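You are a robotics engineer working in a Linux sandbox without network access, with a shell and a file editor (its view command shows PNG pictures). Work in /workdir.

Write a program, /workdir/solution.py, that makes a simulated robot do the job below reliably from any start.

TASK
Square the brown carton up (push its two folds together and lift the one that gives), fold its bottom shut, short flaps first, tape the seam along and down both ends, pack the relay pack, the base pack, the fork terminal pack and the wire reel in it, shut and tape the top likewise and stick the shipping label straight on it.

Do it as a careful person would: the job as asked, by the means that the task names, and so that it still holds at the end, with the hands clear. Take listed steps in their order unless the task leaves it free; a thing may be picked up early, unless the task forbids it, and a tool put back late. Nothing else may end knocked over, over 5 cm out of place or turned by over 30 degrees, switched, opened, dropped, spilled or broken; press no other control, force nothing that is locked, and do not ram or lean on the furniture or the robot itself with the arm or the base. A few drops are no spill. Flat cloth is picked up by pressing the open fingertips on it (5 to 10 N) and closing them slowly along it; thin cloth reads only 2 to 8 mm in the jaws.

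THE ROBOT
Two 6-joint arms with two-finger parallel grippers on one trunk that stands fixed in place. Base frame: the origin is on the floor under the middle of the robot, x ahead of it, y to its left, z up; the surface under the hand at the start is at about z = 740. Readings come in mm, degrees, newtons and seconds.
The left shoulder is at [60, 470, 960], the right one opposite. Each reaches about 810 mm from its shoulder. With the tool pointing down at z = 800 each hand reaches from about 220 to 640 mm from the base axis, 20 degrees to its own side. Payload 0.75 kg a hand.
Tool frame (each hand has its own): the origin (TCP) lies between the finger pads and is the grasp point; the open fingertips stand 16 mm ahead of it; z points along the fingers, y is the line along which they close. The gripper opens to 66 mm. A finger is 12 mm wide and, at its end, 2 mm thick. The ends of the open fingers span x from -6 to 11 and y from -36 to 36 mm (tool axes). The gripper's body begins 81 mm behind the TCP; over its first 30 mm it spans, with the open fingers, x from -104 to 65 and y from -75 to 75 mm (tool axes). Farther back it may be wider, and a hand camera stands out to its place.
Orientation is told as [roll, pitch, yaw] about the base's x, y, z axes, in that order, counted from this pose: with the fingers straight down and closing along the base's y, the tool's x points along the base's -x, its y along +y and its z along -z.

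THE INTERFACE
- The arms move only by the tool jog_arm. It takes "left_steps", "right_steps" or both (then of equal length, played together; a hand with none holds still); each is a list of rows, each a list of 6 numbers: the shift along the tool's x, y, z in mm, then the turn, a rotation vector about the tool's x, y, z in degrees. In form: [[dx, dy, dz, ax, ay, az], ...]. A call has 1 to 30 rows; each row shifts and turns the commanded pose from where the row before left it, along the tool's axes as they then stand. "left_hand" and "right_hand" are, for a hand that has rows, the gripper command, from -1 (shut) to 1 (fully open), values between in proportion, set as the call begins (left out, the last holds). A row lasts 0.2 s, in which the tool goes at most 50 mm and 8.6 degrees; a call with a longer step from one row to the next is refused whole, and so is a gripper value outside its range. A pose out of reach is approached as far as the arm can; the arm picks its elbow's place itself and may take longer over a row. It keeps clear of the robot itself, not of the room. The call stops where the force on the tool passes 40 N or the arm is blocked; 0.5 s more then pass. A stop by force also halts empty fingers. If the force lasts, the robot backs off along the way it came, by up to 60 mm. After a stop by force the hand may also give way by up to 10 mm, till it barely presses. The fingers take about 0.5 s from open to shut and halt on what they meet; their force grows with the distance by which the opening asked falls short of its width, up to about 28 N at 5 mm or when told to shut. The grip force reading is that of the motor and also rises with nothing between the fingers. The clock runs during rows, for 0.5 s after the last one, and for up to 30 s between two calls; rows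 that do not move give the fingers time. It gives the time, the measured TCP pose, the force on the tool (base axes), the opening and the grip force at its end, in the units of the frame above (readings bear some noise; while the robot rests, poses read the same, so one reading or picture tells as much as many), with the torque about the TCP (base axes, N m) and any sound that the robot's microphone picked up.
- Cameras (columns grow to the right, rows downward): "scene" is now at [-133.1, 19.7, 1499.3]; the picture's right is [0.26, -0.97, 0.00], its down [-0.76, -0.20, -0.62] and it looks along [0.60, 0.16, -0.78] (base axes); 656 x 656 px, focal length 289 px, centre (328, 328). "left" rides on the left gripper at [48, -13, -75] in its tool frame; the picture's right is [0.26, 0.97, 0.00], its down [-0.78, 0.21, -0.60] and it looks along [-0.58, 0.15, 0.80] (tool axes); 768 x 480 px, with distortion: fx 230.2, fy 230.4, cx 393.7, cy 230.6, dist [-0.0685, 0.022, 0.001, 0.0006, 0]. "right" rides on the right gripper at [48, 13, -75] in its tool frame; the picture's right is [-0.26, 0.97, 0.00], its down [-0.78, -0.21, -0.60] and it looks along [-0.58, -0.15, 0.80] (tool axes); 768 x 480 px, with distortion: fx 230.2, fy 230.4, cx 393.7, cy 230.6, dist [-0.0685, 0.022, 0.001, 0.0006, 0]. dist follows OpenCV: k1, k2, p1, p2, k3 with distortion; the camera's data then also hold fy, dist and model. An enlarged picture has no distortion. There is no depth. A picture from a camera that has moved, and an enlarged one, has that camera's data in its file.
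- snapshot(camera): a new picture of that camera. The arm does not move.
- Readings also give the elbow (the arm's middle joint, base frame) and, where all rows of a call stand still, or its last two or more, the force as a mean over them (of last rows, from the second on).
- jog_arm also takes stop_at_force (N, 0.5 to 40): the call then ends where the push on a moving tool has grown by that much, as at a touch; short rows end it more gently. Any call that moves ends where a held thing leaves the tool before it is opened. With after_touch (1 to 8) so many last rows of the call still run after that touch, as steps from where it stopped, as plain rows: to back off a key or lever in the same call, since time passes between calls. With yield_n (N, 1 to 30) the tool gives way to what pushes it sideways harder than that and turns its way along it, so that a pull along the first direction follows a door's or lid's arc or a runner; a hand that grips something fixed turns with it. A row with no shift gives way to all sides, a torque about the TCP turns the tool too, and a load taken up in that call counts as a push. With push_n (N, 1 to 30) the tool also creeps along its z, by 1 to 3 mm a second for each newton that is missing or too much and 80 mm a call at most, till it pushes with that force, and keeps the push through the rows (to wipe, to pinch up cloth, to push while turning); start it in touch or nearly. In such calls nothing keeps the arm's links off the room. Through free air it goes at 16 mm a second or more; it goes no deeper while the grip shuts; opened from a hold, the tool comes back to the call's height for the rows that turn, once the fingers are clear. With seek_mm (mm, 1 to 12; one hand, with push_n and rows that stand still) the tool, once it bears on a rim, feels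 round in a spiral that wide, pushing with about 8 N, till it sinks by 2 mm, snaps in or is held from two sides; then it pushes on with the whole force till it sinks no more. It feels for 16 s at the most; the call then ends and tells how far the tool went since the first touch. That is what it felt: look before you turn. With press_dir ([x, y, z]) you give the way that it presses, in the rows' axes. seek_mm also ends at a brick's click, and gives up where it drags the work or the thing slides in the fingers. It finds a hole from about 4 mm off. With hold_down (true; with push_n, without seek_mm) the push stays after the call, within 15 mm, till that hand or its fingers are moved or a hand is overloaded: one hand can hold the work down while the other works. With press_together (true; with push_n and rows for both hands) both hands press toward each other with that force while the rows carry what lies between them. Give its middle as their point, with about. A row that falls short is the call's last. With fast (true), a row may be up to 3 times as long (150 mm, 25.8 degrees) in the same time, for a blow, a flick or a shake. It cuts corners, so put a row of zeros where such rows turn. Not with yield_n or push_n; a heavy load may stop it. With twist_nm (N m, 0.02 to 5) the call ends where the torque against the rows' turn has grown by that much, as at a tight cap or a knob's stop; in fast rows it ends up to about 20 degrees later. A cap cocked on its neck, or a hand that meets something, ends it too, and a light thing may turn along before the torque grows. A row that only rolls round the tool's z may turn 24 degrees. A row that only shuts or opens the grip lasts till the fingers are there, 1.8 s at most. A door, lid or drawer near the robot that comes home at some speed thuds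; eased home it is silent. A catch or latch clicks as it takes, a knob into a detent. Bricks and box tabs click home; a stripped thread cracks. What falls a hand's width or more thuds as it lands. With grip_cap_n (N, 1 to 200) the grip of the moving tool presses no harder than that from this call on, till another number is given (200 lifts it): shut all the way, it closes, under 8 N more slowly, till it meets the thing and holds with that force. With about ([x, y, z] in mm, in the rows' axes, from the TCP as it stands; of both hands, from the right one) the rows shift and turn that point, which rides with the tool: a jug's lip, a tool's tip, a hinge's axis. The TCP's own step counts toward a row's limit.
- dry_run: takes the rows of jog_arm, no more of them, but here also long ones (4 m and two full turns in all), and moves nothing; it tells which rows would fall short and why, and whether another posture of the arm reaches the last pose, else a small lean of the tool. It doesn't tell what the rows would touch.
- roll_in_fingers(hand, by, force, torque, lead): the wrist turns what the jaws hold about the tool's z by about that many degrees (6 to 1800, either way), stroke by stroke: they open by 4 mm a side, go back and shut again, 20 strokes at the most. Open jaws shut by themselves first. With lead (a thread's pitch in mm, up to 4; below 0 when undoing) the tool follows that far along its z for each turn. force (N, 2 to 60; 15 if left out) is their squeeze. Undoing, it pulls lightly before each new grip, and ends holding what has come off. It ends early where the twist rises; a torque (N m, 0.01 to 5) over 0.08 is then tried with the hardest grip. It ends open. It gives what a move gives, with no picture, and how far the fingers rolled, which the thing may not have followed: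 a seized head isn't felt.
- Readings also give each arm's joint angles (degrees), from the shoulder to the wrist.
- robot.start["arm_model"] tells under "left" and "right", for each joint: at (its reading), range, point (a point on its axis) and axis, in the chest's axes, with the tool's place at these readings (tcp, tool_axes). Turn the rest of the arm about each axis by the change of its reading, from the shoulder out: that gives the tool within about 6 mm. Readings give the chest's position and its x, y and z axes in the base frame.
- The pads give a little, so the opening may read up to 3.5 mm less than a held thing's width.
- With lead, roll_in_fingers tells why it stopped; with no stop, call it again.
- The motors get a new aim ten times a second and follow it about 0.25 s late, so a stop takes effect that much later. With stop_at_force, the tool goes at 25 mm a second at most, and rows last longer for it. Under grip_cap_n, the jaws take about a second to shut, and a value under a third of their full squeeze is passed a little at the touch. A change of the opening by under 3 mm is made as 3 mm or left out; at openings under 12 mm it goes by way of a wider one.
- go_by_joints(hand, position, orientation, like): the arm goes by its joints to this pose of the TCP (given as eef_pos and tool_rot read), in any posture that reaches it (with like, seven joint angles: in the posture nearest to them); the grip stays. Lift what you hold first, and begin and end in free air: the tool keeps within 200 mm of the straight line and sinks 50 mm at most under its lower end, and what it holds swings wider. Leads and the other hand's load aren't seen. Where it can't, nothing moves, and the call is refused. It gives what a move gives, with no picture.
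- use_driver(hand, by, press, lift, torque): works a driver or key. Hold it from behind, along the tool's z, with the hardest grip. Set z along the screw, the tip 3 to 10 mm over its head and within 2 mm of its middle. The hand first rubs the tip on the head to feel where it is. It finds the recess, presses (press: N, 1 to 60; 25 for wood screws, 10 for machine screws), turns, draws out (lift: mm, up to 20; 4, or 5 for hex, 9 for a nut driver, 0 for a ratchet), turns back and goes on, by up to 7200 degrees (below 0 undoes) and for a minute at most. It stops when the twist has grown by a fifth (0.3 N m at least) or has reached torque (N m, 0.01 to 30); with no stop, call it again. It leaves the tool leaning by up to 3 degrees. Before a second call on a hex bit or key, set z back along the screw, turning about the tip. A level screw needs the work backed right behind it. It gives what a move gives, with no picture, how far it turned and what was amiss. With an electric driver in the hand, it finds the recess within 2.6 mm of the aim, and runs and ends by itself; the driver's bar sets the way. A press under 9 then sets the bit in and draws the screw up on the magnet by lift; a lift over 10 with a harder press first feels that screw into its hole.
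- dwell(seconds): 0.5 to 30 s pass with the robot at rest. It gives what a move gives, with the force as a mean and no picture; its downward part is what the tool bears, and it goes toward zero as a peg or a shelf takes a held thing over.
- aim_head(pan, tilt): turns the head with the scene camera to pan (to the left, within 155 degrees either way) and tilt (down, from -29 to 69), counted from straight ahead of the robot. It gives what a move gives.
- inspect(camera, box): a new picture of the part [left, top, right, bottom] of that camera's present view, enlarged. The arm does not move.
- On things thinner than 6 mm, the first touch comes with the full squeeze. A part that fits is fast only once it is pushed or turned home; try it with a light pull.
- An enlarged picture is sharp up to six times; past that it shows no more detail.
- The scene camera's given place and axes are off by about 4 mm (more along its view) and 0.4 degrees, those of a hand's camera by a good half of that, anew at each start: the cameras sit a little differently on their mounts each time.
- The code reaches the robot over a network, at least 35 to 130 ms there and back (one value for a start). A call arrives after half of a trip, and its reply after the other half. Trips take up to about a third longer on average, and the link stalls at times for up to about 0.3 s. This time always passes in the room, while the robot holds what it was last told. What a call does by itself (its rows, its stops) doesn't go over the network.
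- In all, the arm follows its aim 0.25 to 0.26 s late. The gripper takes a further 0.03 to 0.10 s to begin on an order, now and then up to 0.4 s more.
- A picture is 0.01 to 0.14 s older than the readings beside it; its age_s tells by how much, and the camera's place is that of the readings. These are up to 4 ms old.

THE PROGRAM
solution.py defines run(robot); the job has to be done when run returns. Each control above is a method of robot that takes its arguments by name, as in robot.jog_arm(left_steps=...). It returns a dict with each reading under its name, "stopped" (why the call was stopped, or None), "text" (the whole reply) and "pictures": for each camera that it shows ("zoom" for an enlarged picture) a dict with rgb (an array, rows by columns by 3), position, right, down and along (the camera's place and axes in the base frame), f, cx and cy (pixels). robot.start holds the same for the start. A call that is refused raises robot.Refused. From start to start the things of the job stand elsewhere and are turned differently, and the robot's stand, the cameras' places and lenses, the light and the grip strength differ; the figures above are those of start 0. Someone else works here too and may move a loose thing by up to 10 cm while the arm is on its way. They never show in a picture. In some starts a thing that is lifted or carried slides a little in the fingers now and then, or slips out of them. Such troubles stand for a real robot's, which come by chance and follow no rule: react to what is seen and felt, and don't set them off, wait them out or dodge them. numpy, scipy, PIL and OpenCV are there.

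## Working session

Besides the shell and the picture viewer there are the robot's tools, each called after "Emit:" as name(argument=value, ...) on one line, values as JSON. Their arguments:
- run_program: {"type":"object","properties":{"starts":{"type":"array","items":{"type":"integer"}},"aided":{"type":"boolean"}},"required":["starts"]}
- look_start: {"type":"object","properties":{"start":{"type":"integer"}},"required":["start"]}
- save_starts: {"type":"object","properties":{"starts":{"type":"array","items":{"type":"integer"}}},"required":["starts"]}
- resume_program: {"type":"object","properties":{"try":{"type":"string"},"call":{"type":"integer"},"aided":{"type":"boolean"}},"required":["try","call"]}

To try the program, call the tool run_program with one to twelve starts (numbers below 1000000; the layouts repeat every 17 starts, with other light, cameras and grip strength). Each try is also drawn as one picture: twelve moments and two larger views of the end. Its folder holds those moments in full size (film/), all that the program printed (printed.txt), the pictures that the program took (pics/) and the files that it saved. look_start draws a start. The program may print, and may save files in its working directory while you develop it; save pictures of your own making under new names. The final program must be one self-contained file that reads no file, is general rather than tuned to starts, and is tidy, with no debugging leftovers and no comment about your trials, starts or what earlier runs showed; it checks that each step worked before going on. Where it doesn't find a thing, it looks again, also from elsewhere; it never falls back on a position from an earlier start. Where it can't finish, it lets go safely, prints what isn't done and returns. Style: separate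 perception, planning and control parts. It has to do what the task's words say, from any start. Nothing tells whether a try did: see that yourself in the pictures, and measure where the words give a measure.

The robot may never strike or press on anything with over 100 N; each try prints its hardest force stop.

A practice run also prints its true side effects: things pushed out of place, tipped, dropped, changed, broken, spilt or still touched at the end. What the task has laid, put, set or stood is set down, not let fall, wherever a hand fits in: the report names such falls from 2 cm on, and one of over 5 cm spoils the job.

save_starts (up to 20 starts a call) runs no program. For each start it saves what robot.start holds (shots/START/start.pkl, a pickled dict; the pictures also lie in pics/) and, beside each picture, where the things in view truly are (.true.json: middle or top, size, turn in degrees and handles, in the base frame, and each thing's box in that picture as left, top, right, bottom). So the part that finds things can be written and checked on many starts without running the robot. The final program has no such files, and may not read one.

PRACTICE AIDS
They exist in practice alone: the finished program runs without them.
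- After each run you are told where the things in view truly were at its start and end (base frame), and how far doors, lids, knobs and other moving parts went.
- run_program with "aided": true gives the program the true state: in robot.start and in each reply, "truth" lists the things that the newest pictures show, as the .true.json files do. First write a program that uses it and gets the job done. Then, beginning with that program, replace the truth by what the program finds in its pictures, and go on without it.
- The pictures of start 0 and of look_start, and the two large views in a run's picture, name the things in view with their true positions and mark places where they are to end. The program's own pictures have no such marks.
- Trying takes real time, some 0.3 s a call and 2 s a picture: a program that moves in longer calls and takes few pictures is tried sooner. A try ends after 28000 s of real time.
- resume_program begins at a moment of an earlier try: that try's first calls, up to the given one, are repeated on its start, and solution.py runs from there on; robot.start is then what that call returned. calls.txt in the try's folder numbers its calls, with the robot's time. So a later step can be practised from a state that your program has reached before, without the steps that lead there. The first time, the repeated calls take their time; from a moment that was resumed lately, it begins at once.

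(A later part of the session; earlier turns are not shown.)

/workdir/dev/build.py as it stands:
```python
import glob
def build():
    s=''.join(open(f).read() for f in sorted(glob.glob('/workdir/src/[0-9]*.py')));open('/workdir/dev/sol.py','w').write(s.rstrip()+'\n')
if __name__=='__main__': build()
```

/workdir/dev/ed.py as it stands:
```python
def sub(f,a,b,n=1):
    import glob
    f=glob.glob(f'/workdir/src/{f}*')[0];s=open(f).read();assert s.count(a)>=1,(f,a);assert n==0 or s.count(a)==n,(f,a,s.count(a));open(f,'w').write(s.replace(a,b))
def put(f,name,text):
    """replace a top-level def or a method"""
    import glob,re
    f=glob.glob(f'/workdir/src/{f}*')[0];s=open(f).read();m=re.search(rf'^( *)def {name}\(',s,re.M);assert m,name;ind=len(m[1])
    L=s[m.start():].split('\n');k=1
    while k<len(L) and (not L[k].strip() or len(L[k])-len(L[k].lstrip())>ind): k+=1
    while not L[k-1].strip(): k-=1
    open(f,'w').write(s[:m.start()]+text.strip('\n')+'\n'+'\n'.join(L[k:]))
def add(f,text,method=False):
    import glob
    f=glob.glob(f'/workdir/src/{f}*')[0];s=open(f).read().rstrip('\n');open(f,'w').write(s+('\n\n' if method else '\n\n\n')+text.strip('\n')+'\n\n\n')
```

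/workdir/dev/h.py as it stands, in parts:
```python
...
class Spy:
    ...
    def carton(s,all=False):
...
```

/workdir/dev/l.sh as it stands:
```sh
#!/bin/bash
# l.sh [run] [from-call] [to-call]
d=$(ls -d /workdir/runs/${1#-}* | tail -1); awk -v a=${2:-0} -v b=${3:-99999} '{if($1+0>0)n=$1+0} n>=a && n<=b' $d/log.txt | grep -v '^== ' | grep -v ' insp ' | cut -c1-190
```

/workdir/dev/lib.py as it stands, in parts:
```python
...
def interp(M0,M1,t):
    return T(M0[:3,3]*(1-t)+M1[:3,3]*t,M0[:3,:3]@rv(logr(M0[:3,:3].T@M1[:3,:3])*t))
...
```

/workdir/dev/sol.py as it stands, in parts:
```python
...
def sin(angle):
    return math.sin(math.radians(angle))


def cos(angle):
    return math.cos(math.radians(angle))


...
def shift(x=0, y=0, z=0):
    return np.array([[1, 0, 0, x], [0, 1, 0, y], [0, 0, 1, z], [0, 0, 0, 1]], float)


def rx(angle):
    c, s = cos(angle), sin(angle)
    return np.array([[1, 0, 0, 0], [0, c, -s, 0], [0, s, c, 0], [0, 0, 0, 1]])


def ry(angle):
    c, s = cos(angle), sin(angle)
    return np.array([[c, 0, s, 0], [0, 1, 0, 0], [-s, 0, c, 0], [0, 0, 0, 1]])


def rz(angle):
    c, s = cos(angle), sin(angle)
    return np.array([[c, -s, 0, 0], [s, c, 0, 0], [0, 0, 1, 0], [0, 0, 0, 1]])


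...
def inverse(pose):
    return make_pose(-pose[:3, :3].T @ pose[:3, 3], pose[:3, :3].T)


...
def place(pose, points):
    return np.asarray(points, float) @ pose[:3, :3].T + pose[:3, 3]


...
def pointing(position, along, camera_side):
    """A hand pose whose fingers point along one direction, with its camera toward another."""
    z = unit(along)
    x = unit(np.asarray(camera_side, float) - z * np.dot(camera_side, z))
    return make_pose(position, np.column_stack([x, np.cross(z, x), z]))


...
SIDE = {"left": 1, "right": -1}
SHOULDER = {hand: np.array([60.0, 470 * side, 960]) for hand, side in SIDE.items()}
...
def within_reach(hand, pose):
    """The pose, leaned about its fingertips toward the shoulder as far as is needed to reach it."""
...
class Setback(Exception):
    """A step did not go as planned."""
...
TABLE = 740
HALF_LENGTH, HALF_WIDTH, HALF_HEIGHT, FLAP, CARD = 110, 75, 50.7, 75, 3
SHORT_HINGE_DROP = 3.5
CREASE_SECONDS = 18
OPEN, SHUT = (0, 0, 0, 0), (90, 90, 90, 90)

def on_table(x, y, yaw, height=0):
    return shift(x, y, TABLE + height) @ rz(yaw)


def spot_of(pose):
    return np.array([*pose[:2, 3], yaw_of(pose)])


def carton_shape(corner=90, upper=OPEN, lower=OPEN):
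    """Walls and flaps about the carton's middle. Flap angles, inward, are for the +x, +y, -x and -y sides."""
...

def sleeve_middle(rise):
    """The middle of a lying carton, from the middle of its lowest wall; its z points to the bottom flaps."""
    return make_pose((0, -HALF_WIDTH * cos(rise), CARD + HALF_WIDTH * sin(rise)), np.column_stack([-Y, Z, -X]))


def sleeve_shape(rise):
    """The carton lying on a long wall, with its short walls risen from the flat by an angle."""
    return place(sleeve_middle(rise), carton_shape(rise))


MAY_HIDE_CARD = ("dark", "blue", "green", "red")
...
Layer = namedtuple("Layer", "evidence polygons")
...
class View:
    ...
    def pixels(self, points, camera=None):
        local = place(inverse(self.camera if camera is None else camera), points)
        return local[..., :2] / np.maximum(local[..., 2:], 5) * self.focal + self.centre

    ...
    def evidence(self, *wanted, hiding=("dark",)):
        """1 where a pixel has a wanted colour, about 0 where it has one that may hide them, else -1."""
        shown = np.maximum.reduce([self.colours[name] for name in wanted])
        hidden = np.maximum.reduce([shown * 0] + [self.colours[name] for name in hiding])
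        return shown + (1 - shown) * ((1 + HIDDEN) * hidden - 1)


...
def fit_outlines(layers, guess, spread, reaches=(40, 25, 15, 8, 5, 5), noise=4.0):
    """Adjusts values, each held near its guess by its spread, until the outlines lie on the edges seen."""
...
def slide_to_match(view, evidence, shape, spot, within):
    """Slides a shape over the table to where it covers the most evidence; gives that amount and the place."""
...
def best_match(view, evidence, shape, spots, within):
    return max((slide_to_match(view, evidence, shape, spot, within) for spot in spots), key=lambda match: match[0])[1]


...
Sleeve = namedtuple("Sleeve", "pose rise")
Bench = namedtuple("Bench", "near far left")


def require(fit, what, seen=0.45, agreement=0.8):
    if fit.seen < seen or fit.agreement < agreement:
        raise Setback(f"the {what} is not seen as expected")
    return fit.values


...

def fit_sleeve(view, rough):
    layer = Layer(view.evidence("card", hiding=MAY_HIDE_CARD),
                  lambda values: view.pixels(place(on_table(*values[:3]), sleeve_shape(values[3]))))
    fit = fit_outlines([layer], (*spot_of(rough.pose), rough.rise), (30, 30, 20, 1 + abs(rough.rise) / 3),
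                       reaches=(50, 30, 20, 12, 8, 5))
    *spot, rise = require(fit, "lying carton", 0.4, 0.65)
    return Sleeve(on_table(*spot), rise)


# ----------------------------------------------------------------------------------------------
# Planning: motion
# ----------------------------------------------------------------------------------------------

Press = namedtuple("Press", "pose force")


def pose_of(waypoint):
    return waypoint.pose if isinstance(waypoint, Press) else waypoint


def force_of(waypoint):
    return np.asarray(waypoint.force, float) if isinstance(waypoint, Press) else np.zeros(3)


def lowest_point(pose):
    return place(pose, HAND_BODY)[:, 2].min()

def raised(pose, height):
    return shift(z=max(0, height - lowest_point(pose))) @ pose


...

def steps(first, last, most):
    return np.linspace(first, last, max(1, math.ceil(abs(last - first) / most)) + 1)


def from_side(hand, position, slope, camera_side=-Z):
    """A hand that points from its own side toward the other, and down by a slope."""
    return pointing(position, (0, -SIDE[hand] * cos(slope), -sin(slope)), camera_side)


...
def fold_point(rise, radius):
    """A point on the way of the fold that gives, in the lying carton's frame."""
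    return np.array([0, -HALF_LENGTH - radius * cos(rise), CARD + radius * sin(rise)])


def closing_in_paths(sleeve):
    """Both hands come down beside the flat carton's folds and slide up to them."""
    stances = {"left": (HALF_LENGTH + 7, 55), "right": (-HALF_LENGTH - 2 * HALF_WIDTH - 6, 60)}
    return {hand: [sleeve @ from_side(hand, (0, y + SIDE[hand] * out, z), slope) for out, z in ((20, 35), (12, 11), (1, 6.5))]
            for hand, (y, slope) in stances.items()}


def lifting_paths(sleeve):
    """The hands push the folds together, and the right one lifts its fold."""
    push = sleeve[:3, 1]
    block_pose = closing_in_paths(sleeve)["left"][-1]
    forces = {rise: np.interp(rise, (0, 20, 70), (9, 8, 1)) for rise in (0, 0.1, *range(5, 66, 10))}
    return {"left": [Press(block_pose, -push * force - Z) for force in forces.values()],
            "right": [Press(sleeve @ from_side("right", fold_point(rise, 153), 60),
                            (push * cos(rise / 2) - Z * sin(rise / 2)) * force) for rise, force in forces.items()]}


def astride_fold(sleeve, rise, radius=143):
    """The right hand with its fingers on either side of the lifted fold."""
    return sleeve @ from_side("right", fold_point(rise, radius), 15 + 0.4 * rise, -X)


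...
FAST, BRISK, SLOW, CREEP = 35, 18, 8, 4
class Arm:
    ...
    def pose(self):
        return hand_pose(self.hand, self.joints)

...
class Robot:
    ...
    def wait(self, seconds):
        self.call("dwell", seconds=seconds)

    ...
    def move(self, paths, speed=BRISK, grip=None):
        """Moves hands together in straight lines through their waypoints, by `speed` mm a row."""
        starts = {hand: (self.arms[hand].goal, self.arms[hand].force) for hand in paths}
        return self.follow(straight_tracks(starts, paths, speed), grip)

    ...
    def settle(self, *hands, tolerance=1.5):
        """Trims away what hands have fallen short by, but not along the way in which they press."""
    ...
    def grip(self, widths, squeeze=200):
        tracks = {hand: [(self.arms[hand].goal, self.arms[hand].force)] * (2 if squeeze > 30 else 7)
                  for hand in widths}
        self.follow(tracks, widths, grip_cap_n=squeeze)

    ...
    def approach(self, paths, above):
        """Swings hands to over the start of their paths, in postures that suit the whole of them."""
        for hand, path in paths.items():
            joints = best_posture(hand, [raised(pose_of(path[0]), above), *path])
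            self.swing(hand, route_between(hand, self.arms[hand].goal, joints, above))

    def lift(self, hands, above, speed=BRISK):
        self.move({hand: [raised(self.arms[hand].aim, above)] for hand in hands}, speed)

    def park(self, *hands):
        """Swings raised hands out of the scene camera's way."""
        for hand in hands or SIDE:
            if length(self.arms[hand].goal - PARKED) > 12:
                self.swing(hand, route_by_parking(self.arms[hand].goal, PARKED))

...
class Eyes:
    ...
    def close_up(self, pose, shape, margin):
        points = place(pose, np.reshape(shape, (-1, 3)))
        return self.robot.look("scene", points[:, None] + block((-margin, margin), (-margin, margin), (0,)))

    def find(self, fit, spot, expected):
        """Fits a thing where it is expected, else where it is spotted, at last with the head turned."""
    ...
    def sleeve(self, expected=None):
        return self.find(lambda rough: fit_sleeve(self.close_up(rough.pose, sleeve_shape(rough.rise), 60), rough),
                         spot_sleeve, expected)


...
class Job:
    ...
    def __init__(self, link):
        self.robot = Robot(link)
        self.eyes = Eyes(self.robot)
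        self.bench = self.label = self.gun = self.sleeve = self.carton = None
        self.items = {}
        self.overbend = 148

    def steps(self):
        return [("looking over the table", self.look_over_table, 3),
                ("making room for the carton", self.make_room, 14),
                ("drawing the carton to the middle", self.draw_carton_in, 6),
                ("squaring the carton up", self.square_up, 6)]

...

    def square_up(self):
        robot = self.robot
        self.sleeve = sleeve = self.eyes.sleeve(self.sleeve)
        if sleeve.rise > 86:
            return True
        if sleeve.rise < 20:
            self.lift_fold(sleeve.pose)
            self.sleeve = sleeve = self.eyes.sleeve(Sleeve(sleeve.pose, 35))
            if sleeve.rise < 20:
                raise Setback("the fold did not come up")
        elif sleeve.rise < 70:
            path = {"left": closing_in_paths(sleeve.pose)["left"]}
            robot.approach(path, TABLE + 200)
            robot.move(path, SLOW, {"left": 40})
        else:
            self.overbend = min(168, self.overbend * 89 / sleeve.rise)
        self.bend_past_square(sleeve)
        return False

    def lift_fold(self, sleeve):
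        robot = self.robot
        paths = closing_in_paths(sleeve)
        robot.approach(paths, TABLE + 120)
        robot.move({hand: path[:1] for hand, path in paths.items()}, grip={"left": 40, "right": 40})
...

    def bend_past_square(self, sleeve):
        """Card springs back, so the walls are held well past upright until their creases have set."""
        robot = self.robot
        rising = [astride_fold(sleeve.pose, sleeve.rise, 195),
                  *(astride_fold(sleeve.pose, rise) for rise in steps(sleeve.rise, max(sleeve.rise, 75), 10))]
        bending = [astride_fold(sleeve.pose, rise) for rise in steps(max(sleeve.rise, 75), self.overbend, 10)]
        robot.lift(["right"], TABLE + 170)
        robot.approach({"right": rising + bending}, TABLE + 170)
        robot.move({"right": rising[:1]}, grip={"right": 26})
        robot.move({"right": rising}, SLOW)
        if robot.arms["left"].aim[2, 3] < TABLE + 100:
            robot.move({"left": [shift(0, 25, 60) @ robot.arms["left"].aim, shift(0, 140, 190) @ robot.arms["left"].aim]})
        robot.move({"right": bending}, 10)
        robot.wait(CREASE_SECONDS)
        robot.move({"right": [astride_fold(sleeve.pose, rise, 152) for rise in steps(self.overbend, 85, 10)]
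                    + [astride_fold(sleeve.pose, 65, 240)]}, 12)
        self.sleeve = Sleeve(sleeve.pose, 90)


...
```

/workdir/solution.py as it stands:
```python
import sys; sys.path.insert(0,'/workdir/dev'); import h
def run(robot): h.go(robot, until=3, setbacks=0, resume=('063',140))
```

```bash
cd /workdir; for r in 019 021 022; do echo == $r; grep carton runs/${r}_*/printed.txt | sed 's/ [a-z]tf=[-0-9]*//g' | cut -c10-110; done; tail -14 runs/019_*/solution.py; cat runs/052_*/solution.py | tail -22
```

```text
== 019
 C[445.0, 16.0, 742.0] y-99.0 t0 kbf=0 kw=100 lbf=-0 lw=80 rbf=-0 rw=80
 C[449.0, 40.0, 742.0] y-97.0 t0 kbf=0 kw=99 lbf=-0 lw=81 rbf=-0 rw=81
 C[418.0, -4.0, 781.0] y-93.0 t6 kbf=0 kw=100 lbf=-0 lw=80 rbf=-0 rw=80
 C[412.0, -5.0, 777.0] y-96.0 t10 kbf=0 kw=84 lbf=-0 lw=96 rbf=-0 rw=96
 C[401.0, -3.0, 742.0] y-98.0 t0 kbf=0 kw=94 lbf=-0 lw=86 rbf=-0 rw=86
 C[401.0, -2.0, 742.0] y-98.0 t0 kbf=0 kw=100 lbf=-0 lw=80 rbf=-0 rw=80
 C[401.0, -2.0, 742.0] y-98.0 t0 kbf=0 kw=100 lbf=-0 lw=80 rbf=-0 rw=80
== 021
 C[446.0, 17.0, 742.0] y-99.0 t0 fbf=1 kbf=1 kw=100 lbf=-0 lw=80 rbf=-0 rw=80
 C[446.0, 17.0, 742.0] y-99.0 t0 fbf=1 kbf=1 kw=100 lbf=-0 lw=80 rbf=-0 rw=80
 C[383.0, -20.0, 791.0] y-91.0 t24 fbf=1 kbf=1 kw=95 lbf=0 lw=85 rbf=-0 rw=85
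 C[297.0, -37.0, 860.0] y-91.0 t63 fbf=1 kbf=1 kw=90 lbf=2 lw=90 rbf=-2 rw=90
 C[292.0, -36.0, 860.0] y-90.0 t67 fbf=1 kbf=1 kw=90 lbf=2 lw=90 rbf=-1 rw=90
 C[317.0, -37.0, 866.0] y-93.0 t84 fbf=-2 kbf=1 kw=96 lbf=1 lw=84 rbf=-1 rw=84
== 022
 C[449.0, 17.0, 742.0] y-98.0 t0 fbf=1 kbf=0 kw=100 lbf=-0 lw=80 rbf=-0 rw=80
 C[449.0, 17.0, 742.0] y-98.0 t0 fbf=1 kbf=0 kw=100 lbf=-0 lw=80 rbf=-0 rw=80
 C[272.0, -34.0, 877.0] y-89.0 t89 fbf=1 kbf=0 kw=90 lbf=3 lw=90 rbf=-2 rw=90
 C[275.0, -40.0, 866.0] y-89.0 t90 fbf=1 kbf=0 kw=90 lbf=-2 lw=90 rbf=2 rw=90
 C[275.0, -38.0, 866.0] y-89.0 t90 fbf=1 kbf=0 kw=91 lbf=-2 lw=89 rbf=1 rw=89
 C[275.0, -38.0, 866.0] y-89.0 t90 fbf=1 kbf=0 kw=91 lbf=-2 lw=89 rbf=1 rw=89
 C[268.0, 37.0, 830.0] y-157.0 t38 fbf=1 kbf=0 kw=115 lbf=-8 lw=65 rbf=1
 C[282.0, -55.0, 799.0] y-162.0 t23 fbf=1 kbf=0 kw=110 lbf=-8 lw=70 rw=70
 C[288.0, -60.0, 791.0] y-163.0 t20 fbf=1 kbf=0 kw=112 lbf=-7 lw=68 rw=68
 C[288.0, -60.0, 788.0] y-163.0 t21 fbf=3 kbf=0 kw=117 lbf=-8 lw=63 rw=63
 C[240.0, 73.0, 860.0] y-175.0 t15 fbf=1 kbf=0 kw=94 lbf=-4 lw=86 rbf=1
 C[240.0, 73.0, 860.0] y-175.0 t15 fbf=1 kbf=0 kw=94 lbf=-4 lw=86 rbf=1
        def two(K,gap,tilt):
            return {h:K@tip((0,s*(110+gap),0),axes((0,-s*cs(tilt)[0],-cs(tilt)[1]),x=(0,0,-1))) for h,s in (('left',1),('right',-1))}
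        def go(L,**kw):
            for h in HANDS: print(h,[best_q(h,l[h],b.q(h)) for l in L[-1:]])
            b.move(left=[l['left'] for l in L],right=[l['right'] for l in L],**kw);b.carton()
        go([two(K@T((0,0,60)),45,30),two(K,25,25)],grip={'left':50,'right':50},tag='pre')
        go([two(K,-18,25)],v=5,tag='sq');b.zoom(A(420,0,830),560,'a0')
        K1=T((390,-30,920))
        go([two(T((0,0,50))@K,-18,25),two(K1,-18,0)],v=10,w=4,tag='up');b.zoom(A(420,0,830),560,'a1')
        go([two(K1@T(R=ry(a)),-18,0) for a in (30,60,90)],v=10,w=6,tag='roll');b.zoom(A(420,0,860),560,'a2')
        K2=T((390,-30,862),ry(90))
        go([two(K2,-18,0)],v=6,tag='down');b.zoom(A(420,0,860),560,'a3')
        go([two(K2,30,0)],v=6,tag='rel');b.zoom(A(420,0,860),560,'a4');b.carton()
    finally: b.save()
import sys; sys.path.insert(0,'/workdir/dev')
from tp import *
def run(robot):
    b=resumed(robot,'051',156)
    try:
        go=lambda L,**kw:go2(b,L,**kw)
        S=SF(b)
        def two(K,y,roll=0,t=0): return {h:K@tip((0,s*y,0),rx(s*t)@ry(roll)@axes((0,-s,0),x=(0,0,-1))) for h,s in (('left',-1),('right',1))}
        K=S@T((0,0,120))
        pre=two(K@T((0,0,130)),150,-15,35)
        b.play({h:jpath(h,best_q(h,b.cmd[h],b.q(h)),ik(h,pre[h])[0]) for h in HANDS},grip={'left':66,'right':66})
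        go([two(K@T((0,0,8)),115,-15)],v=15,tag='pre');b.zoom(A(400,-60,880),600,'a0')
        go([two(K@T((0,0,8)),58,-15)],v=5,tag='sq');b.zoom(A(400,-60,880),600,'a1')
        K2=T((400,-40,740+235),rz(170))
        go([two(K@T((0,0,50)),58,-15),two(K2,58,-15)],v=10,tag='up');b.zoom(A(400,-60,880),600,'a2')
        go([two(K2,58,-15-a) for a in (45,90)],v=10,tag='90');b.zoom(A(400,-60,880),600,'a3')
        go([two(K2,58,-15-a) for a in (135,180)],v=10,tag='180');b.zoom(A(400,-60,880),600,'a4')
        K3=T((400,-40,740+66),rz(170))
        go([two(K3@T((0,0,60)),58,-195,5),two(K3,58,-195,15)],v=8,tag='down');b.zoom(A(400,-60,880),600,'a5')
        go([two(K3,100,-195,15),two(K3@T((0,0,150)),170,-195,35)],v=10,tag='off');b.zoom(A(400,-60,880),600,'a6');b.carton();print(b.n)
    finally: b.save()
```

```bash
cd /workdir/dev; python3 - <<'E'
from ed import *
put('44','closing_in_paths','''def closing_in_paths(sleeve):
    """Both hands come down beside the flat carton's folds, till they nearly touch the table."""
    stances = {"left": (HALF_LENGTH + 7, 7.5, 42), "right": (-HALF_LENGTH - 2 * HALF_WIDTH - 7, 6.5, 60)}
    return {hand: [sleeve @ from_side(hand, (0, y + SIDE[hand] * out, z + up), slope)
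                   for out, up in ((16, 28), (9, 5), (0, 0))] for hand, (y, z, slope) in stances.items()}


def blocking_pose(sleeve):
    return Press(closing_in_paths(sleeve)["left"][-1], -4 * Z)
''')
put('44','lifting_paths','''def lifting_path(sleeve):
    """The right hand pushes its fold toward the other one, and lifts it."""
    forces = {rise: np.interp(rise, (0, 30, 75), (13, 11, 2)) for rise in (0, *range(5, 76, 10))}
    return [Press(sleeve @ from_side("right", fold_point(rise, 152), 60),
                  (sleeve[:3, 1] * cos(rise / 2) - Z * sin(rise / 2)) * force) for rise, force in forces.items()]
''')
put('44','astride_fold','''def astride_fold(sleeve, rise, radius=144):
    """The right hand with its fingers on either side of the lifted fold."""
    return sleeve @ from_side("right", fold_point(rise, radius), max(32, 15 + 0.4 * rise), -X)


def raising_path(sleeve, first, last):
    """Near upright the hand bears down, so that the carton does not slide away."""
    return [Press(astride_fold(sleeve, rise), -Z * np.interp(rise, (70, 90, 110, 135), (0, 6, 6, 3)))
            for rise in steps(first, last, 10)]
''')
put('60','square_up','''    def square_up(self):
        robot = self.robot
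        self.sleeve = sleeve = self.eyes.sleeve(self.sleeve)
        if sleeve.rise > 74:
            return True
        paths = closing_in_paths(sleeve.pose)
        if sleeve.rise > 14:
            del paths["right"]
        robot.approach(paths, TABLE + 190)
        robot.move({hand: path[:1] for hand, path in paths.items()}, grip=dict.fromkeys(paths, 44))
        robot.settle(*paths)
        robot.move(paths, CREEP)
        robot.move({"left": [blocking_pose(sleeve.pose)]})
        if "right" in paths:
            robot.move({"right": lifting_path(sleeve.pose)}, 6)
            robot.wait(8)
            robot.move({"right": [shift(*sleeve.pose[:3, 1] * -130) @ robot.arms["right"].aim]}, 10)
            self.sleeve = sleeve = self.eyes.sleeve(Sleeve(sleeve.pose, 28))
            if sleeve.rise < 14:
                raise Setback("the fold did not come up")
        self.bend_past_square(sleeve)
        return False
''')
put('60','lift_fold','')
put('60','bend_past_square','''    def bend_past_square(self, sleeve):
        """Card springs back, so the walls are held well past upright until their creases have set."""
        robot = self.robot
        rising = [astride_fold(sleeve.pose, sleeve.rise) @ shift(z=-45), *raising_path(sleeve.pose, sleeve.rise, 96)]
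        bending = raising_path(sleeve.pose, 96, WALL_OVERBEND)
        robot.lift(["right"], TABLE + 170)
        robot.approach({"right": rising + bending}, TABLE + 170)
        robot.move({"right": rising[:1]}, grip={"right": 26})
        robot.move({"right": rising}, SLOW)
        robot.move({"left": [shift(0, out, up) @ robot.arms["left"].aim for out, up in ((20, 15), (25, 70), (140, 190))]})
        robot.move({"right": bending}, 10)
        robot.wait(CREASE_SECONDS)
        robot.move({"right": [*(astride_fold(sleeve.pose, rise, 149) for rise in steps(WALL_OVERBEND, 80, 10)),
                              astride_fold(sleeve.pose, 60, 240)]}, 10)
        self.sleeve = Sleeve(sleeve.pose, 82)
''')
sub('60','        self.overbend = 148\n','')
sub('60','\n\n\n\n    def bend','\n\n    def bend')
sub('20','CREASE_SECONDS = 18','CREASE_SECONDS = 18\nWALL_OVERBEND = 146')
E
cd ..; python3 dev/build.py; cat > solution.py <<'E'
import sys; sys.path.insert(0,'/workdir/dev'); import h
def run(robot): h.go(robot, until=3, setbacks=0, resume=('068',161))
E
```

```text
(no output)
```

Emit:
resume_program(try="068_start10", call=161, aided=true)

```text
start 10: the program ran to its end; ended at 369 s after 29 calls; force stops 0; side effects: none; picture: runs/069_start10/film.png
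truly, at the start (base frame, mm): brown carton middle [475.0, -16.0, 742.0], turned -96.0 degrees; relay pack middle [403.0, 147.0, 759.0], turned -83.0 degrees; brown carton inside top [430.0, -11.0, 818.0], turned -96.0 degrees; base pack middle [348.0, 294.0, 757.0], turned -166.0 degrees; fork terminal pack middle [436.0, 254.0, 755.0], turned -13.0 degrees; wire reel middle [490.0, 353.0, 758.0], turned 61.0 degrees; shipping label middle [575.0, 216.0, 815.0], turned -96.0 degrees; brown carton front bottom flap middle [386.0, -6.0, 742.0], turned to 0.0 degrees (shut 90.0, open 0.0); brown carton left bottom flap middle [394.0, 28.0, 748.0], turned to 0.0 degrees (shut 90.0, open 0.0); brown carton back bottom flap middle [371.0, -156.0, 751.0], turned to 0.0 degrees (shut 90.0, open 0.0); brown carton left wall middle [479.0, 19.0, 748.0], turned to 2.0 degrees (shut 90.0, open 0.0); brown carton back wall middle [459.0, -165.0, 751.0], turned to 178.0 degrees (shut 90.0, open 0.0); label feeder middle [601.0, 214.0, 777.0], turned -96.0 degrees; brown carton left top flap middle [563.0, 10.0, 748.0], turned to 0.0 degrees (shut 90.0, open 0.0); brown carton front top flap middle [563.0, -25.0, 742.0], turned to 0.0 degrees (shut 90.0, open 0.0); brown carton back top flap middle [547.0, -174.0, 751.0], turned to 0.0 degrees (shut 90.0, open 0.0)
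truly, at the end (base frame, mm): brown carton middle [378.0, 18.0, 742.0], turned -94.0 degrees; relay pack middle [403.0, 382.0, 759.0], turned -90.0 degrees; base pack middle [321.0, 319.0, 757.0], turned -90.0 degrees; fork terminal pack middle [313.0, 413.0, 755.0], turned -90.0 degrees; wire reel middle [490.0, 353.0, 758.0], turned 61.0 degrees; shipping label middle [575.0, 216.0, 815.0], turned -96.0 degrees; brown carton left wall middle [386.0, 133.0, 819.0], turned to 92.6 degrees (shut 90.0, open 0.0); brown carton left bottom flap middle [301.0, 138.0, 819.0], turned to 0.0 degrees (shut 90.0, open 0.0); brown carton left top flap middle [471.0, 127.0, 819.0], turned to 0.2 degrees (shut 90.0, open 0.0); brown carton right wall middle [371.0, -91.0, 819.0], turned to 92.6 degrees (shut 90.0, open 0.0); brown carton right bottom flap middle [287.0, -85.0, 819.0], turned to -0.0 degrees (shut 90.0, open 0.0); brown carton right top flap middle [456.0, -96.0, 819.0], turned to -0.0 degrees (shut 90.0, open 0.0); brown carton back wall middle [379.0, 25.0, 895.0], turned to 87.4 degrees (shut 90.0, open 0.0); brown carton back bottom flap middle [290.0, 30.0, 895.0], turned to 0.0 degrees (shut 90.0, open 0.0); brown carton back top flap middle [468.0, 19.0, 895.0], turned to 0.0 degrees (shut 90.0, open 0.0); label feeder middle [601.0, 214.0, 777.0], turned -96.0 degrees
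truly, parts that move: brown carton front bottom flap turns from 90 (shut) to 0 (open) degrees: 0 at the start, 0 to 0 on the way, 0 at the end; brown carton left bottom flap turns from 90 (shut) to 0 (open) degrees: 0 at the start, 0 to 0 on the way, 0 at the end; brown carton back bottom flap turns from 90 (shut) to 0 (open) degrees: 0 at the start, 0 to 0 on the way, 0 at the end; brown carton left wall turns from 90 (shut) to 0 (open) degrees: 2 at the start, 2 to 135 on the way, 92.6 at the end; brown carton back wall turns from 90 (shut) to 0 (open) degrees: 178 at the start, 45 to 178 on the way, 87.4 at the end; brown carton left top flap turns from 90 (shut) to 0 (open) degrees: 0 at the start, 0 to 0.2 on the way, 0.2 at the end; brown carton front top flap turns from 90 (shut) to 0 (open) degrees: 0 at the start, 0 to 0.1 on the way, 0.1 at the end; brown carton back top flap turns from 90 (shut) to 0 (open) degrees: 0 at the start, 0 to 0 on the way, 0 at the end
DONE
3:161,187, end 190 70s
```

```bash
cd /workdir; dev/l.sh -
```

```text
   fit lying carton [366.8  -8.9  -4.7   1.9] 0.70 0.92
165 t283 jog_ square_up:1363  l[378 125  36] o44 r[ 342 -290   34] o44 C[370  -6 742] y-94 t0 kw=2 lw=2
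166 t284 jog_ square_up:1364  l[377 123  35] o44 r[ 342 -292   34] o44 C[370  -6 742] y-94 t0 kw=2 lw=2
167 t285 jog_ square_up:1364  r[ 345 -291   35] o44 C[370  -6 742] y-94 t0 kw=2 lw=2
168 t288 jog_ square_up:1365  l[376 109   7] o44 r[ 346 -277    7] o44 C[370  -6 742] y-94 t0 kw=2 lw=2
169 t290 jog_ square_up:1366  l[377 109   6] o44 C[370  -6 742] y-94 t0 kw=2 lw=2
170 t297 jog_ square_up:1368  r[ 348 -213  119] o44 C[374   7 747] y-94 t3 kw=42 lw=42
171 t300 jog_ square_up:1368  r[ 356 -158  150] o44 C[375   4 744] y-94 t1 kw=70 lw=70
172 t309 dwel square_up:1369  C[373   4 744] y-95 t1 kw=71 lw=71
173 t313 jog_ square_up:1370  r[ 346 -287  150] o44 C[374   3 742] y-94 t0 kw=26 lw=26
   fit lying carton [369.9   0.8  -4.7  26.4] 0.81 0.97
175 t315 jog_ bend_past_square:1382  r[ 345 -288  177] o44 C[374   3 742] y-94 t0 kw=26 lw=26
179 t321 jog_ bend_past_square:1384  r[ 345 -275   90] o26 C[374   3 742] y-94 t0 kw=26 lw=26
180 t328 jog_ bend_past_square:1385  r[ 364 -129  146] o28 C[377   2 742] y-93 t0 kw=78 lw=79
181 t331 jog_ bend_past_square:1385  r[366 -95 149] o29 C[377   2 742] y-93 t0 kw=93 lw=93
182 t335 jog_ bend_past_square:1386  l[376 246 196] o44 C[377   2 742] y-93 t0 kw=93 lw=93
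183 t339 jog_ bend_past_square:1387  r[368 -16 110] o26 C[374 -10 742] y-93 t0 kw=135 lw=135 stopped in row 12 (right hand): the held thing left the tool; the commanded pose is now the measu
184 t341 jog_ bend_past_square:1387  r[380  14 111] o26 C[385  20 742] y-93 t0 kw=135 lw=135
185 t360 dwel bend_past_square:1388  C[385  20 742] y-93 t0 kw=135 lw=135
186 t366 jog_ bend_past_square:1389  r[ 355 -196  198] o26 C[378  18 742] y-94 t0 kw=93 lw=93
187 t368 jog_ bend_past_square:1389  r[ 351 -227  218] o26 C[378  18 742] y-94 t0 kw=93 lw=93
   fit lying carton [375.6   3.9  -3.7  81.9] 0.27 0.31
   fit lying carton [375.2  15.1  -4.1  92.4] 0.77 0.95
```

```bash
cd /workdir; cat dev/tp.py; for r in 033 034 050 051 053; do echo == $r; tail -n +4 runs/${r}_*/solution.py | grep -v 'try:\|finally\|go=lambda'; done
```

```text
from lib import *
def setup(b):
    S=SF(b);d=S[:3,0];H=T((-54.9,-16.5,-15.7),rv((10,-29.2,-4.9))@DOWN)
    def g(x,z,phi,y=0):
        q=ik('right',gunpose(ap(S,(x,y,z)),d,phi)@H)[0]
        return fk('right',q-A(0,1.3,1.2,0,0,0))
    def st(tag):
        t=b.truth['red tape gun'];G=b.at('right')@inv(H);L=inv(S)@G;fl=[b.truth[f'brown carton {n} bottom flap']['now'] for n in ('front','back')]
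        c=ap(inv(S),t['centre']);v=c-ap(inv(S),t['handles'][0]);ph=math.degrees(math.atan2(v[0],-v[2]))+10.5
        print(b.n,tag,'rol',ap(L,ROLLER),'true x',round(c[0]+141.5*cs(ph)[1]+52*cs(ph)[0]),'phi',round(math.degrees(math.atan2(L[0,0],-L[2,0]))),round(ph),'w',100*L[[0,2],2],'F',np.round(b.f('right')@S[:3,:3]),'M',round(float(np.array(b.r['right_moment'])@S[:3,1]),2),'o',b.r['right_opening'],'S',ap(inv(S),SF(b)[:3,3])[:2],min(fl))
    def L(y,z,t,x=15): return S@tip((x,y,z),axes((0,cs(t)[0],-cs(t)[1]),x=(0,0,-1)))
    def flip(M,n=14):
        M0=b.cmd['right'];q0=best_q('right',M0,b.q('right'));q1=ik('right',M)[1 if q0[4]>0 else 0];r=ap(inv(H),ROLLER);P=[]
        for t in np.linspace(0,1,n+1)[1:]:
            q=q0+(q1-q0)*t;want=ap(M0,r)*(1-t)+ap(M,r)*t
            for _ in range(5):
                f=lambda q:ap(fk('right',q),r);J=np.column_stack([(f(q+np.eye(6)[i]*.1)-f(q))*10 for i in range(3)]);q[:3]+=np.linalg.solve(J,want-f(q))
            P.append(fk('right',q))
        b.play({'right':P});print(b.q('right'),q1)
    return S,g,st,L,flip
== 033
    b=resumed(robot,'029',71)
        S=SF(b);sg={'left':-1,'right':1};print(S[:3,3])
        def P(h,y,z,t): s=sg[h];return {h:S@tip((15,s*y,z),axes((0,-s*cs(t)[0],-cs(t)[1]),x=(0,0,-1)))}
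        def lg(h,a,r,t): return P(h,79-r*cs(a)[1],186+r*cs(a)[0],t)
        def N(y,z,t):
            R=axes((0,-cs(t)[0],-cs(t)[1]),x=(1,0,0));return {'right':S@tip(A(15,y,z)+34*A(0,cs(t)[1],-cs(t)[0]),R)}
        def ng(a,r,t): return N(79-r*cs(a)[1],184+r*cs(a)[0],t)
        go([lg('left',-25,150,45)|ng(-25,130,70),P('left',100,195,25)|ng(-25,70,55),P('left',76,195,25)|ng(-2,52,50)],grip={'right':66,'left':55})
        go([ng(a,50+a*.1,50+a*.2)|P('left',np.interp(a,(0,20,45,90),(76,60,62,76)),195,25) for a in (0,10,20,30,45,60,75,90)],v=8,tag='r90')
        go([N(14,166,68)|P('left',100,200,25),N(14,164,68)|lg('left',-20,75,25),N(14,164,68)|lg('left',-2,64,25)],v=12,tag='swap');b.zoom(A(385,-50,880),450,'a0')
        for aa in ((0,10),(20,),(30,),(45,),(60,75,90)): go([lg('left',a,64-a*.15,25+a*.15)|N(np.interp(a,(0,30,50,90),(14,2,2,12)),164,68) for a in aa],v=8,tag=f'{aa[-1]}')
        b.zoom(A(385,-50,880),450,'a1');print(b.n)
== 034
    b=resumed(robot,'033',83)
        S=SF(b);sg={'left':-1,'right':1};print(S[:3,3])
        def L(y,z,t,x=15): return {'left':S@tip((x,y,z),axes((0,cs(t)[0],-cs(t)[1]),x=(0,0,-1)))}
        go([L(-15,186,22),L(14,186,18)],v=6,tag='over')
        go([L(14,166,18)],v=6,tag='press')
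        go([{'right':T((-10,-30,90))@b.cmd['right']}]);b.zoom(A(385,-50,880),450,'a0')
        b.move(right=T((350,-420,1050),DOWN));b.pic('right')
        t=b.truth['red tape gun'];G=T(t['centre'],rz(t['yaw']))
        H0=T((-46,-17,-8),DOWN);H=T((-46,-17,-8),ry(-39)@DOWN)
        b.move(right=[G@T((0,0,90))@H0,G@H0],grip={'right':55},v=15)
        b.move(grip={'right':0},wait=6,grip_cap_n=14)
        b.move(right=G@T((0,0,260))@H0,v=10)
        b.move(grip={'right':0},wait=3,grip_cap_n=200);print(b.n)
        d=S[:3,0]
        for x,z in ((-150,120),(-122,120),(-122,188),(0,188),(122,188),(122,120)):
            print(x,z,[(phi,round(margin(q[0])) if (q:=ik('right',gunpose(ap(S,(x,0,z)),d,phi)@H)) else None) for phi in (-60,-40,-20,0,20,40,60,80)])
        M=gunpose(ap(S,(-100,120,260)),d,0)@H
        b.play({'right':jpath('right',b.q('right'),ik('right',M)[0])});b.show('up');b.zoom(A(385,-100,980),700,'a1');b.carton();print(b.n,b.truth['red tape gun'])
== 050
def run(robot):
    b=resumed(robot,'044',120)
        S,_,st,L,flip=setup(b);d=S[:3,0];H=T((-54.9,-16.5,-15.7),rv((10,-29.2,-4.9))@DOWN)
        def g(x,z,phi,y,yaw=0):
            q=ik('right',gunpose(ap(S,(x,y,z)),rz(yaw)@d,phi)@H)[0]
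            return fk('right',q-A(0,1.3,1.2,0,0,0))
        s=[1]
        def trial(z,phi,y,yaw=0,x0=-70):
            s[0]*=-1
            with contextlib.redirect_stdout(io.StringIO()):
                b.move(right=g(x0+20*s[0],z,phi,y,yaw),v=8,w=3);r=b.move(right=g(x0-20*s[0],z,phi,y,yaw),v=8)
            t=b.truth['red tape gun'];N=SF(b);G=inv(N)@b.at('right')@inv(H);c=ap(inv(N),t['centre']);v=c-ap(inv(N),t['handles'][0]);ph=math.degrees(math.atan2(v[0],-v[2]))+10.5
            print(z,phi,y,yaw,'dir',-s[0],[l[7:] for l in r['text'].split('\n') if l.startswith('heard')],'read',np.round(ap(G,ROLLER)),'true',np.round(c+1.52*v-78.2*G[:3,1]),t['tilt'],'ph',round(ph),'M',round(float(np.array(b.r['right_moment'])@S[:3,1]),2))
        for y in (8,12,16,20,24,28,32,16): trial(180,-55,y)
        for yaw in (8,16,24,-8,-16,-24): trial(180,-55,8,yaw)
        for z in (186,189,192,195,180,180): trial(z,-55,6)
        flip(g(-50,195,-8,-4),20)
        for phi in (-8,-8,0,10,20,28): trial(182,phi,-6-phi*.15)
== 051
    b=resumed(robot,'046',148)
        t=[t for e in b.log[:92] for t in e['r'].get('truth',[]) if t['name']=='red tape gun'][-1];G=T(t['centre'],rz(t['yaw']));print(t['centre'],t['yaw'])
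        H0=T((-50,-17,-10),DOWN)
        b.play({'right':jpath('right',best_q('right',b.cmd['right'],b.q('right')),ik('right',G@T((0,0,220))@H0)[0])})
        b.move(right=G@T((0,0,130))@H0,v=15);b.move(right=G@H0,v=6,tag='down');print(b.truth['red tape gun'])
        b.move(grip={'right':50},wait=3);b.move(right=G@T((-50,0,220))@H0);print(b.truth['red tape gun'])
        b.move(left=T((0,20,80))@b.cmd['left']);b.pic('scene');S=SF(b);print(b.n)
        def two(K,y,roll=0): return {h:K@tip((0,s*y,0),ry(roll)@axes((0,-s,0),x=(0,0,-1))) for h,s in (('left',-1),('right',1))}
        K=S@T((0,0,128))
        for a in (-135,-90,-45,0,45,90,135): print(a,[np.round(ik(h,m)[0]).astype(int).tolist() for h,m in two(K,78,a).items()])
== 053
    b=resumed(robot,'052',171)
        B=BF(b)
        def two(y,z,t): return {h:B@tip((0,s*y,z),axes((0,-s*cs(t)[1],-cs(t)[0]),x=(0,-s,0))) for h,s in (('left',1),('right',-1))}
        def arc(a,r,t): return two(77+r*cs(a)[1],108+r*cs(a)[0],t)
        pre=two(70,240,20)
        b.play({h:jpath(h,best_q(h,b.cmd[h],b.q(h)),ik(h,pre[h])[0]) for h in HANDS},grip={'left':66,'right':66})
        go([two(55,210,20),two(55,160,20)],v=15,tag='pre');b.zoom(A(400,-60,880),600,'a0')
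        go([arc(a,52,20-a*.1) for a in range(0,61,15)],v=8);go([arc(a,52,20-a*.1) for a in range(75,121,15)],v=8,tag='out');b.zoom(A(400,-60,880),600,'a1')
        up=[arc(a,52,15) for a in (90,60,30,15)]
        go(up,v=12)
        for i in range(3):
            go([arc(a,52,20-a*.1) for a in range(45,121,15)],v=10);go(up,v=12)
        go([arc(a,52,20-a*.1) for a in range(45,121,15)],v=10);b.call('dwell',seconds=20);go(up,v=12)
        go([two(150,300,20)]);b.zoom(A(400,-60,880),600,'a2');print(b.n)
        b.pic('scene')
        for k in ('relay pack','base pack','fork terminal pack','wire reel'): print(b.truth[k])
```

```bash
cd /workdir/dev; python3 - <<'E'
from ed import *
sub('20','WALL_OVERBEND = 146','WALL_OVERBEND = 137')
sub('20','''def sleeve_middle''','''class Carton(namedtuple("Carton", "pose is_upright flaps")):
    """A squared carton that stands on its open top flaps, or upright on its bottom; `flaps` are the upper ones."""

    @property
    def middle(self):
        return self.pose @ shift(z=HALF_HEIGHT + (CARD / 2 if self.is_upright else FLAP + 0.5))

    @property
    def rim(self):
        """The frame at the height of the long flaps' hinges."""
        return self.middle @ shift(z=HALF_HEIGHT)

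    def bodies(self, corner=90):
        return place(self.middle, carton_shape(corner, self.flaps, SHUT if self.is_upright else OPEN))


def sleeve_middle''')
put('35','fit_sleeve','''def fit_sleeve(view, rough):
    layer = Layer(view.evidence("card", hiding=MAY_HIDE_CARD),
                  lambda values: view.pixels(place(on_table(*values[:3]), sleeve_shape(values[3]))))
    _, spot = slide_to_match(view, layer.evidence, sleeve_shape(rough.rise), spot_of(rough.pose), 40)
    fit = fit_outlines([layer], (*spot, rough.rise), (30, 30, 20, 1 + abs(rough.rise) / 3), WIDE_REACHES)
    *spot, rise = require(fit, "lying carton", 0.4, 0.65)
    return Sleeve(on_table(*spot), rise)


def spot_carton(view, carton):
    shape = carton._replace(pose=np.eye(4)).bodies()
    spots = [spot_of(carton.pose) + (0, 0, turn) for turn in range(-90, 90, 12)]
    return carton._replace(pose=on_table(*best_match(view, view.evidence("card", hiding=()), shape, spots, 200)))


def fit_carton(view, rough):
    """The standing carton's place, and the angles of those flaps that show in its outline."""
    def fitted(values):
        return Carton(on_table(*values[:3]), rough.is_upright, tuple(values[4:]))

    layer = Layer(view.evidence("card", hiding=MAY_HIDE_CARD),
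                  lambda values: view.pixels(fitted(values).bodies(values[3])))
    _, spot = slide_to_match(view, layer.evidence, rough._replace(pose=np.eye(4)).bodies(), spot_of(rough.pose), 30)
    spread = (20, 20, 15, 3, *(2 if angle > 70 else 15 for angle in rough.flaps))
    return fitted(require(fit_outlines([layer], (*spot, 90, *rough.flaps), spread, WIDE_REACHES), "carton", 0.35, 0.7))
''')
sub('35','''Bench = namedtuple("Bench", "near far left")''','''Bench = namedtuple("Bench", "near far left")
WIDE_REACHES = (50, 30, 20, 12, 8, 5)''')
add('55','''    def carton(self, expected):
        return self.find(lambda rough: fit_carton(self.close_up(np.eye(4), rough.bodies(), 60), rough),
                         lambda view: spot_carton(view, expected), expected)
''',True)
add('44','''def squeezing(frame, half_gap, roll, slope, force=0):
    """Both hands' open fingertips on opposite walls, rolled about the line between them."""
    return {hand: Press(frame @ shift(y=side * half_gap) @ rx(side * slope) @ ry(roll) @ from_side(hand, (0, 0, 0), 0),
                        -side * force * frame[:3, 1]) for hand, side in SIDE.items()}


def by_hand(stages):
    return {hand: [stage[hand] for stage in stages] for hand in stages[0]}


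def rolling_paths(start, goal, half_gap, rolls, slopes):
    """The hands come in, squeeze the carton between them, roll it in the air, set it down and go off."""
    high = shift(z=TABLE + ROLLING_HEIGHT - goal[2, 3]) @ goal
    coming = [squeezing(start @ shift(z=up), half_gap + out, rolls[0], slopes[0]) for out, up in ((45, 70), (18, 0))]
    rolling = [squeezing(start, half_gap, rolls[0], slopes[0]), squeezing(start, half_gap, rolls[0], slopes[0], SQUEEZE),
               squeezing(start @ shift(z=85), half_gap, rolls[0], slopes[0] / 2, SQUEEZE),
               *(squeezing(high, half_gap, roll, 0, SQUEEZE) for roll in steps(*rolls, 45)),
               *(squeezing(goal @ shift(z=up), half_gap, rolls[1], slopes[1], SQUEEZE) for up in (25, -3))]
    going = [squeezing(goal @ shift(z=up), half_gap + out, rolls[1], slopes[1]) for out, up in ((0, -3), (18, 5), (50, 90))]
    return by_hand(coming), by_hand(rolling), by_hand(going)


def standing_up_paths(sleeve, goal):
    start = sleeve.pose @ shift(*sleeve_middle(sleeve.rise)[:3, 3])
    return rolling_paths(start, goal.middle @ rz(90), HALF_LENGTH + CARD + 1, (0, 90), (24, 0))


def turning_over_paths(carton, goal):
    return rolling_paths(carton.middle @ shift(z=-12), goal.middle @ shift(z=12), HALF_WIDTH + CARD + 1,
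                         (-180, 0), (24, 28))


def short_flap_paths(rim):
    """Both hands fold the short flaps in at once, so that their pushes cancel, and bend them well past level."""
    paths = {}
    for hand, side in SIDE.items():
        out = -side * X
        aside = Y * np.sign(place(inverse(rim), SHOULDER[hand])[1])
        points = [(-45, 100, 22), (-14, 45, 22), *((45 * sin(a) - 5 * cos(a), 45 * cos(a) + 5 * sin(a), 22 - a / 9)
                                                   for a in range(0, 91, 15)), (36, -16, 9), (27, -29, 8)]
        paths[hand] = [rim @ pointing(out * (HALF_LENGTH + 1.5 - inward) - 18 * aside + (up - SHORT_HINGE_DROP) * Z,
                                      -sin(lean) * out - sin(15) * aside - cos(lean) * Z, aside)
                       for inward, up, lean in points]
    return paths


def pinching_long_flaps(rim, up=0):
    return {hand: within_reach(hand, rim @ pointing((-side * 50, side * (HALF_WIDTH + 1.5), 44 + up),
                                                    (side * lean, 0, -1), -side * X))
            for (hand, side), lean in zip(SIDE.items(), (0.55, 0.1))}


def turning_paths(carton, goal):
    """Each hand takes a long flap by its edge; they lift the carton a little and turn it."""
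    spots = np.linspace(spot_of(carton.pose), spot_of(goal.pose), 8)
    return by_hand([pinching_long_flaps(carton.rim, 60), pinching_long_flaps(carton.rim),
                    *(pinching_long_flaps(carton._replace(pose=on_table(*spot)).rim, 25) for spot in spots),
                    pinching_long_flaps(goal.rim, -2), pinching_long_flaps(goal.rim, 60)])
''')
sub('44','''def steps(''','''ROLLING_HEIGHT, SQUEEZE = 250, 8


def steps(''')
add('60','''    def roll_carton(self, paths, goal):
        robot = self.robot
        coming, rolling, going = paths
        robot.approach({hand: coming[hand] + rolling[hand] for hand in SIDE}, TABLE + 200)
        robot.move(coming, grip=dict.fromkeys(SIDE, 66))
        robot.settle(*SIDE)
        robot.move(rolling, 12)
        self.carton = goal
        robot.move(going, 12)

    def stand_carton_up(self):
        if self.carton is None:
            self.sleeve = self.eyes.sleeve(self.sleeve)
            goal = Carton(on_table(350, 0, -90), False, OPEN)
            self.roll_carton(standing_up_paths(self.sleeve, goal), goal)
        self.carton = self.eyes.carton(self.carton)
        return True

    def fold_short_flaps(self):
        robot = self.robot
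        paths = short_flap_paths(self.carton.rim)
        above = self.carton.rim[2, 3] + 100
        robot.lift(SIDE, above)
        robot.approach(paths, above)
        robot.move({hand: path[:2] for hand, path in paths.items()}, grip=dict.fromkeys(SIDE, 0))
        robot.settle(*SIDE)
        robot.move({hand: path[2:] for hand, path in paths.items()}, 6)
        robot.wait(CREASE_SECONDS)
        robot.move({hand: [path[-2], path[-3], raised(path[-3], above)] for hand, path in paths.items()}, 12)
        robot.park()
        self.carton = self.eyes.carton(self.carton._replace(flaps=(85, self.carton.flaps[1], 85, self.carton.flaps[3])))
        return True

    def turn_carton(self):
        robot = self.robot
        goal = self.carton._replace(pose=on_table(375, -40, -15))
        paths = turning_paths(self.carton, goal)
        robot.approach(paths, TABLE + 280)
        robot.move({hand: path[:1] for hand, path in paths.items()}, grip=dict.fromkeys(SIDE, 45))
        robot.move({hand: path[1:2] for hand, path in paths.items()}, 12)
        robot.grip(dict.fromkeys(SIDE, 0), 15)
        robot.move({hand: path[2:-1] for hand, path in paths.items()}, 10)
        robot.grip(dict.fromkeys(SIDE, 45))
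        robot.move({hand: path[-1:] for hand, path in paths.items()})
        robot.park()
        self.carton = self.eyes.carton(goal)
        return True
''',True)
sub('60','''self.square_up, 6)]''','''self.square_up, 6),
                ("standing the carton up", self.stand_carton_up, 4),
                ("folding the short bottom flaps", self.fold_short_flaps, 4),
                ("turning the carton", self.turn_carton, 4)]''')
E
cd ..; python3 dev/build.py; cat > solution.py <<'E'
import sys; sys.path.insert(0,'/workdir/dev'); import h
def run(robot): h.go(robot, until=6, setbacks=0, resume=('069',190))
E
```

```text
(no output)
```

Emit:
resume_program(try="069_start10", call=190, aided=true)

```text
start 10: the program ran to its end; ended at 477 s after 39 calls; force stops 0; side effects: none; picture: runs/070_start10/film.png
truly, at the start (base frame, mm): brown carton middle [475.0, -16.0, 742.0], turned -96.0 degrees; relay pack middle [403.0, 147.0, 759.0], turned -83.0 degrees; brown carton inside top [430.0, -11.0, 818.0], turned -96.0 degrees; base pack middle [348.0, 294.0, 757.0], turned -166.0 degrees; fork terminal pack middle [436.0, 254.0, 755.0], turned -13.0 degrees; wire reel middle [490.0, 353.0, 758.0], turned 61.0 degrees; shipping label middle [575.0, 216.0, 815.0], turned -96.0 degrees; brown carton front bottom flap middle [386.0, -6.0, 742.0], turned to 0.0 degrees (shut 90.0, open 0.0); brown carton left bottom flap middle [394.0, 28.0, 748.0], turned to 0.0 degrees (shut 90.0, open 0.0); brown carton back bottom flap middle [371.0, -156.0, 751.0], turned to 0.0 degrees (shut 90.0, open 0.0); brown carton left wall middle [479.0, 19.0, 748.0], turned to 2.0 degrees (shut 90.0, open 0.0); brown carton back wall middle [459.0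, -165.0, 751.0], turned to 178.0 degrees (shut 90.0, open 0.0); label feeder middle [601.0, 214.0, 777.0], turned -96.0 degrees; brown carton left top flap middle [563.0, 10.0, 748.0], turned to 0.0 degrees (shut 90.0, open 0.0); brown carton front top flap middle [563.0, -25.0, 742.0], turned to 0.0 degrees (shut 90.0, open 0.0); brown carton back top flap middle [547.0, -174.0, 751.0], turned to 0.0 degrees (shut 90.0, open 0.0)
truly, at the end (base frame, mm): brown carton middle [358.0, -110.0, 866.0], turned -14.0 degrees; relay pack middle [403.0, 382.0, 759.0], turned -90.0 degrees; brown carton inside top [376.0, -36.0, 911.0], turned -14.0 degrees; base pack middle [321.0, 319.0, 757.0], turned -90.0 degrees; fork terminal pack middle [313.0, 413.0, 755.0], turned -90.0 degrees; wire reel middle [490.0, 353.0, 758.0], turned 61.0 degrees; shipping label middle [575.0, 216.0, 815.0], turned -96.0 degrees; red tape gun middle [472.0, -420.0, 769.0], turned 3.0 degrees; brown carton front bottom flap middle [358.0, -110.0, 955.0], turned to 0.3 degrees (shut 90.0, open 0.0)
truly, parts that move: brown carton front bottom flap turns from 90 (shut) to 0 (open) degrees: 0 at the start, -0.1 to 0.3 on the way, 0.3 at the end; brown carton left bottom flap turns from 90 (shut) to 0 (open) degrees: 0 at the start, 0 to 128.8 on the way, 77.7 at the end; brown carton back bottom flap turns from 90 (shut) to 0 (open) degrees: 0 at the start, -0.3 to 0.3 on the way, 0.3 at the end; brown carton left wall turns from 90 (shut) to 0 (open) degrees: 2 at the start, 2 to 135 on the way, 87.4 at the end; brown carton back wall turns from 90 (shut) to 0 (open) degrees: 178 at the start, 45 to 178 on the way, 92.6 at the end; brown carton left top flap turns from 90 (shut) to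 0 (open) degrees: 0 at the start, 0 to 0.3 on the way, 0.3 at the end; brown carton front top flap turns from 90 (shut) to 0 (open) degrees: 0 at the start, 0 to 1.1 on the way, 1.1 at the end; brown carton back top flap turns from 90 (shut) to 0 (open) degrees: 0 at the start, 0 to 2.1 on the way, 0.2 at the end
DONE
4:190, 5:198, 6:216, end 229 78s
```

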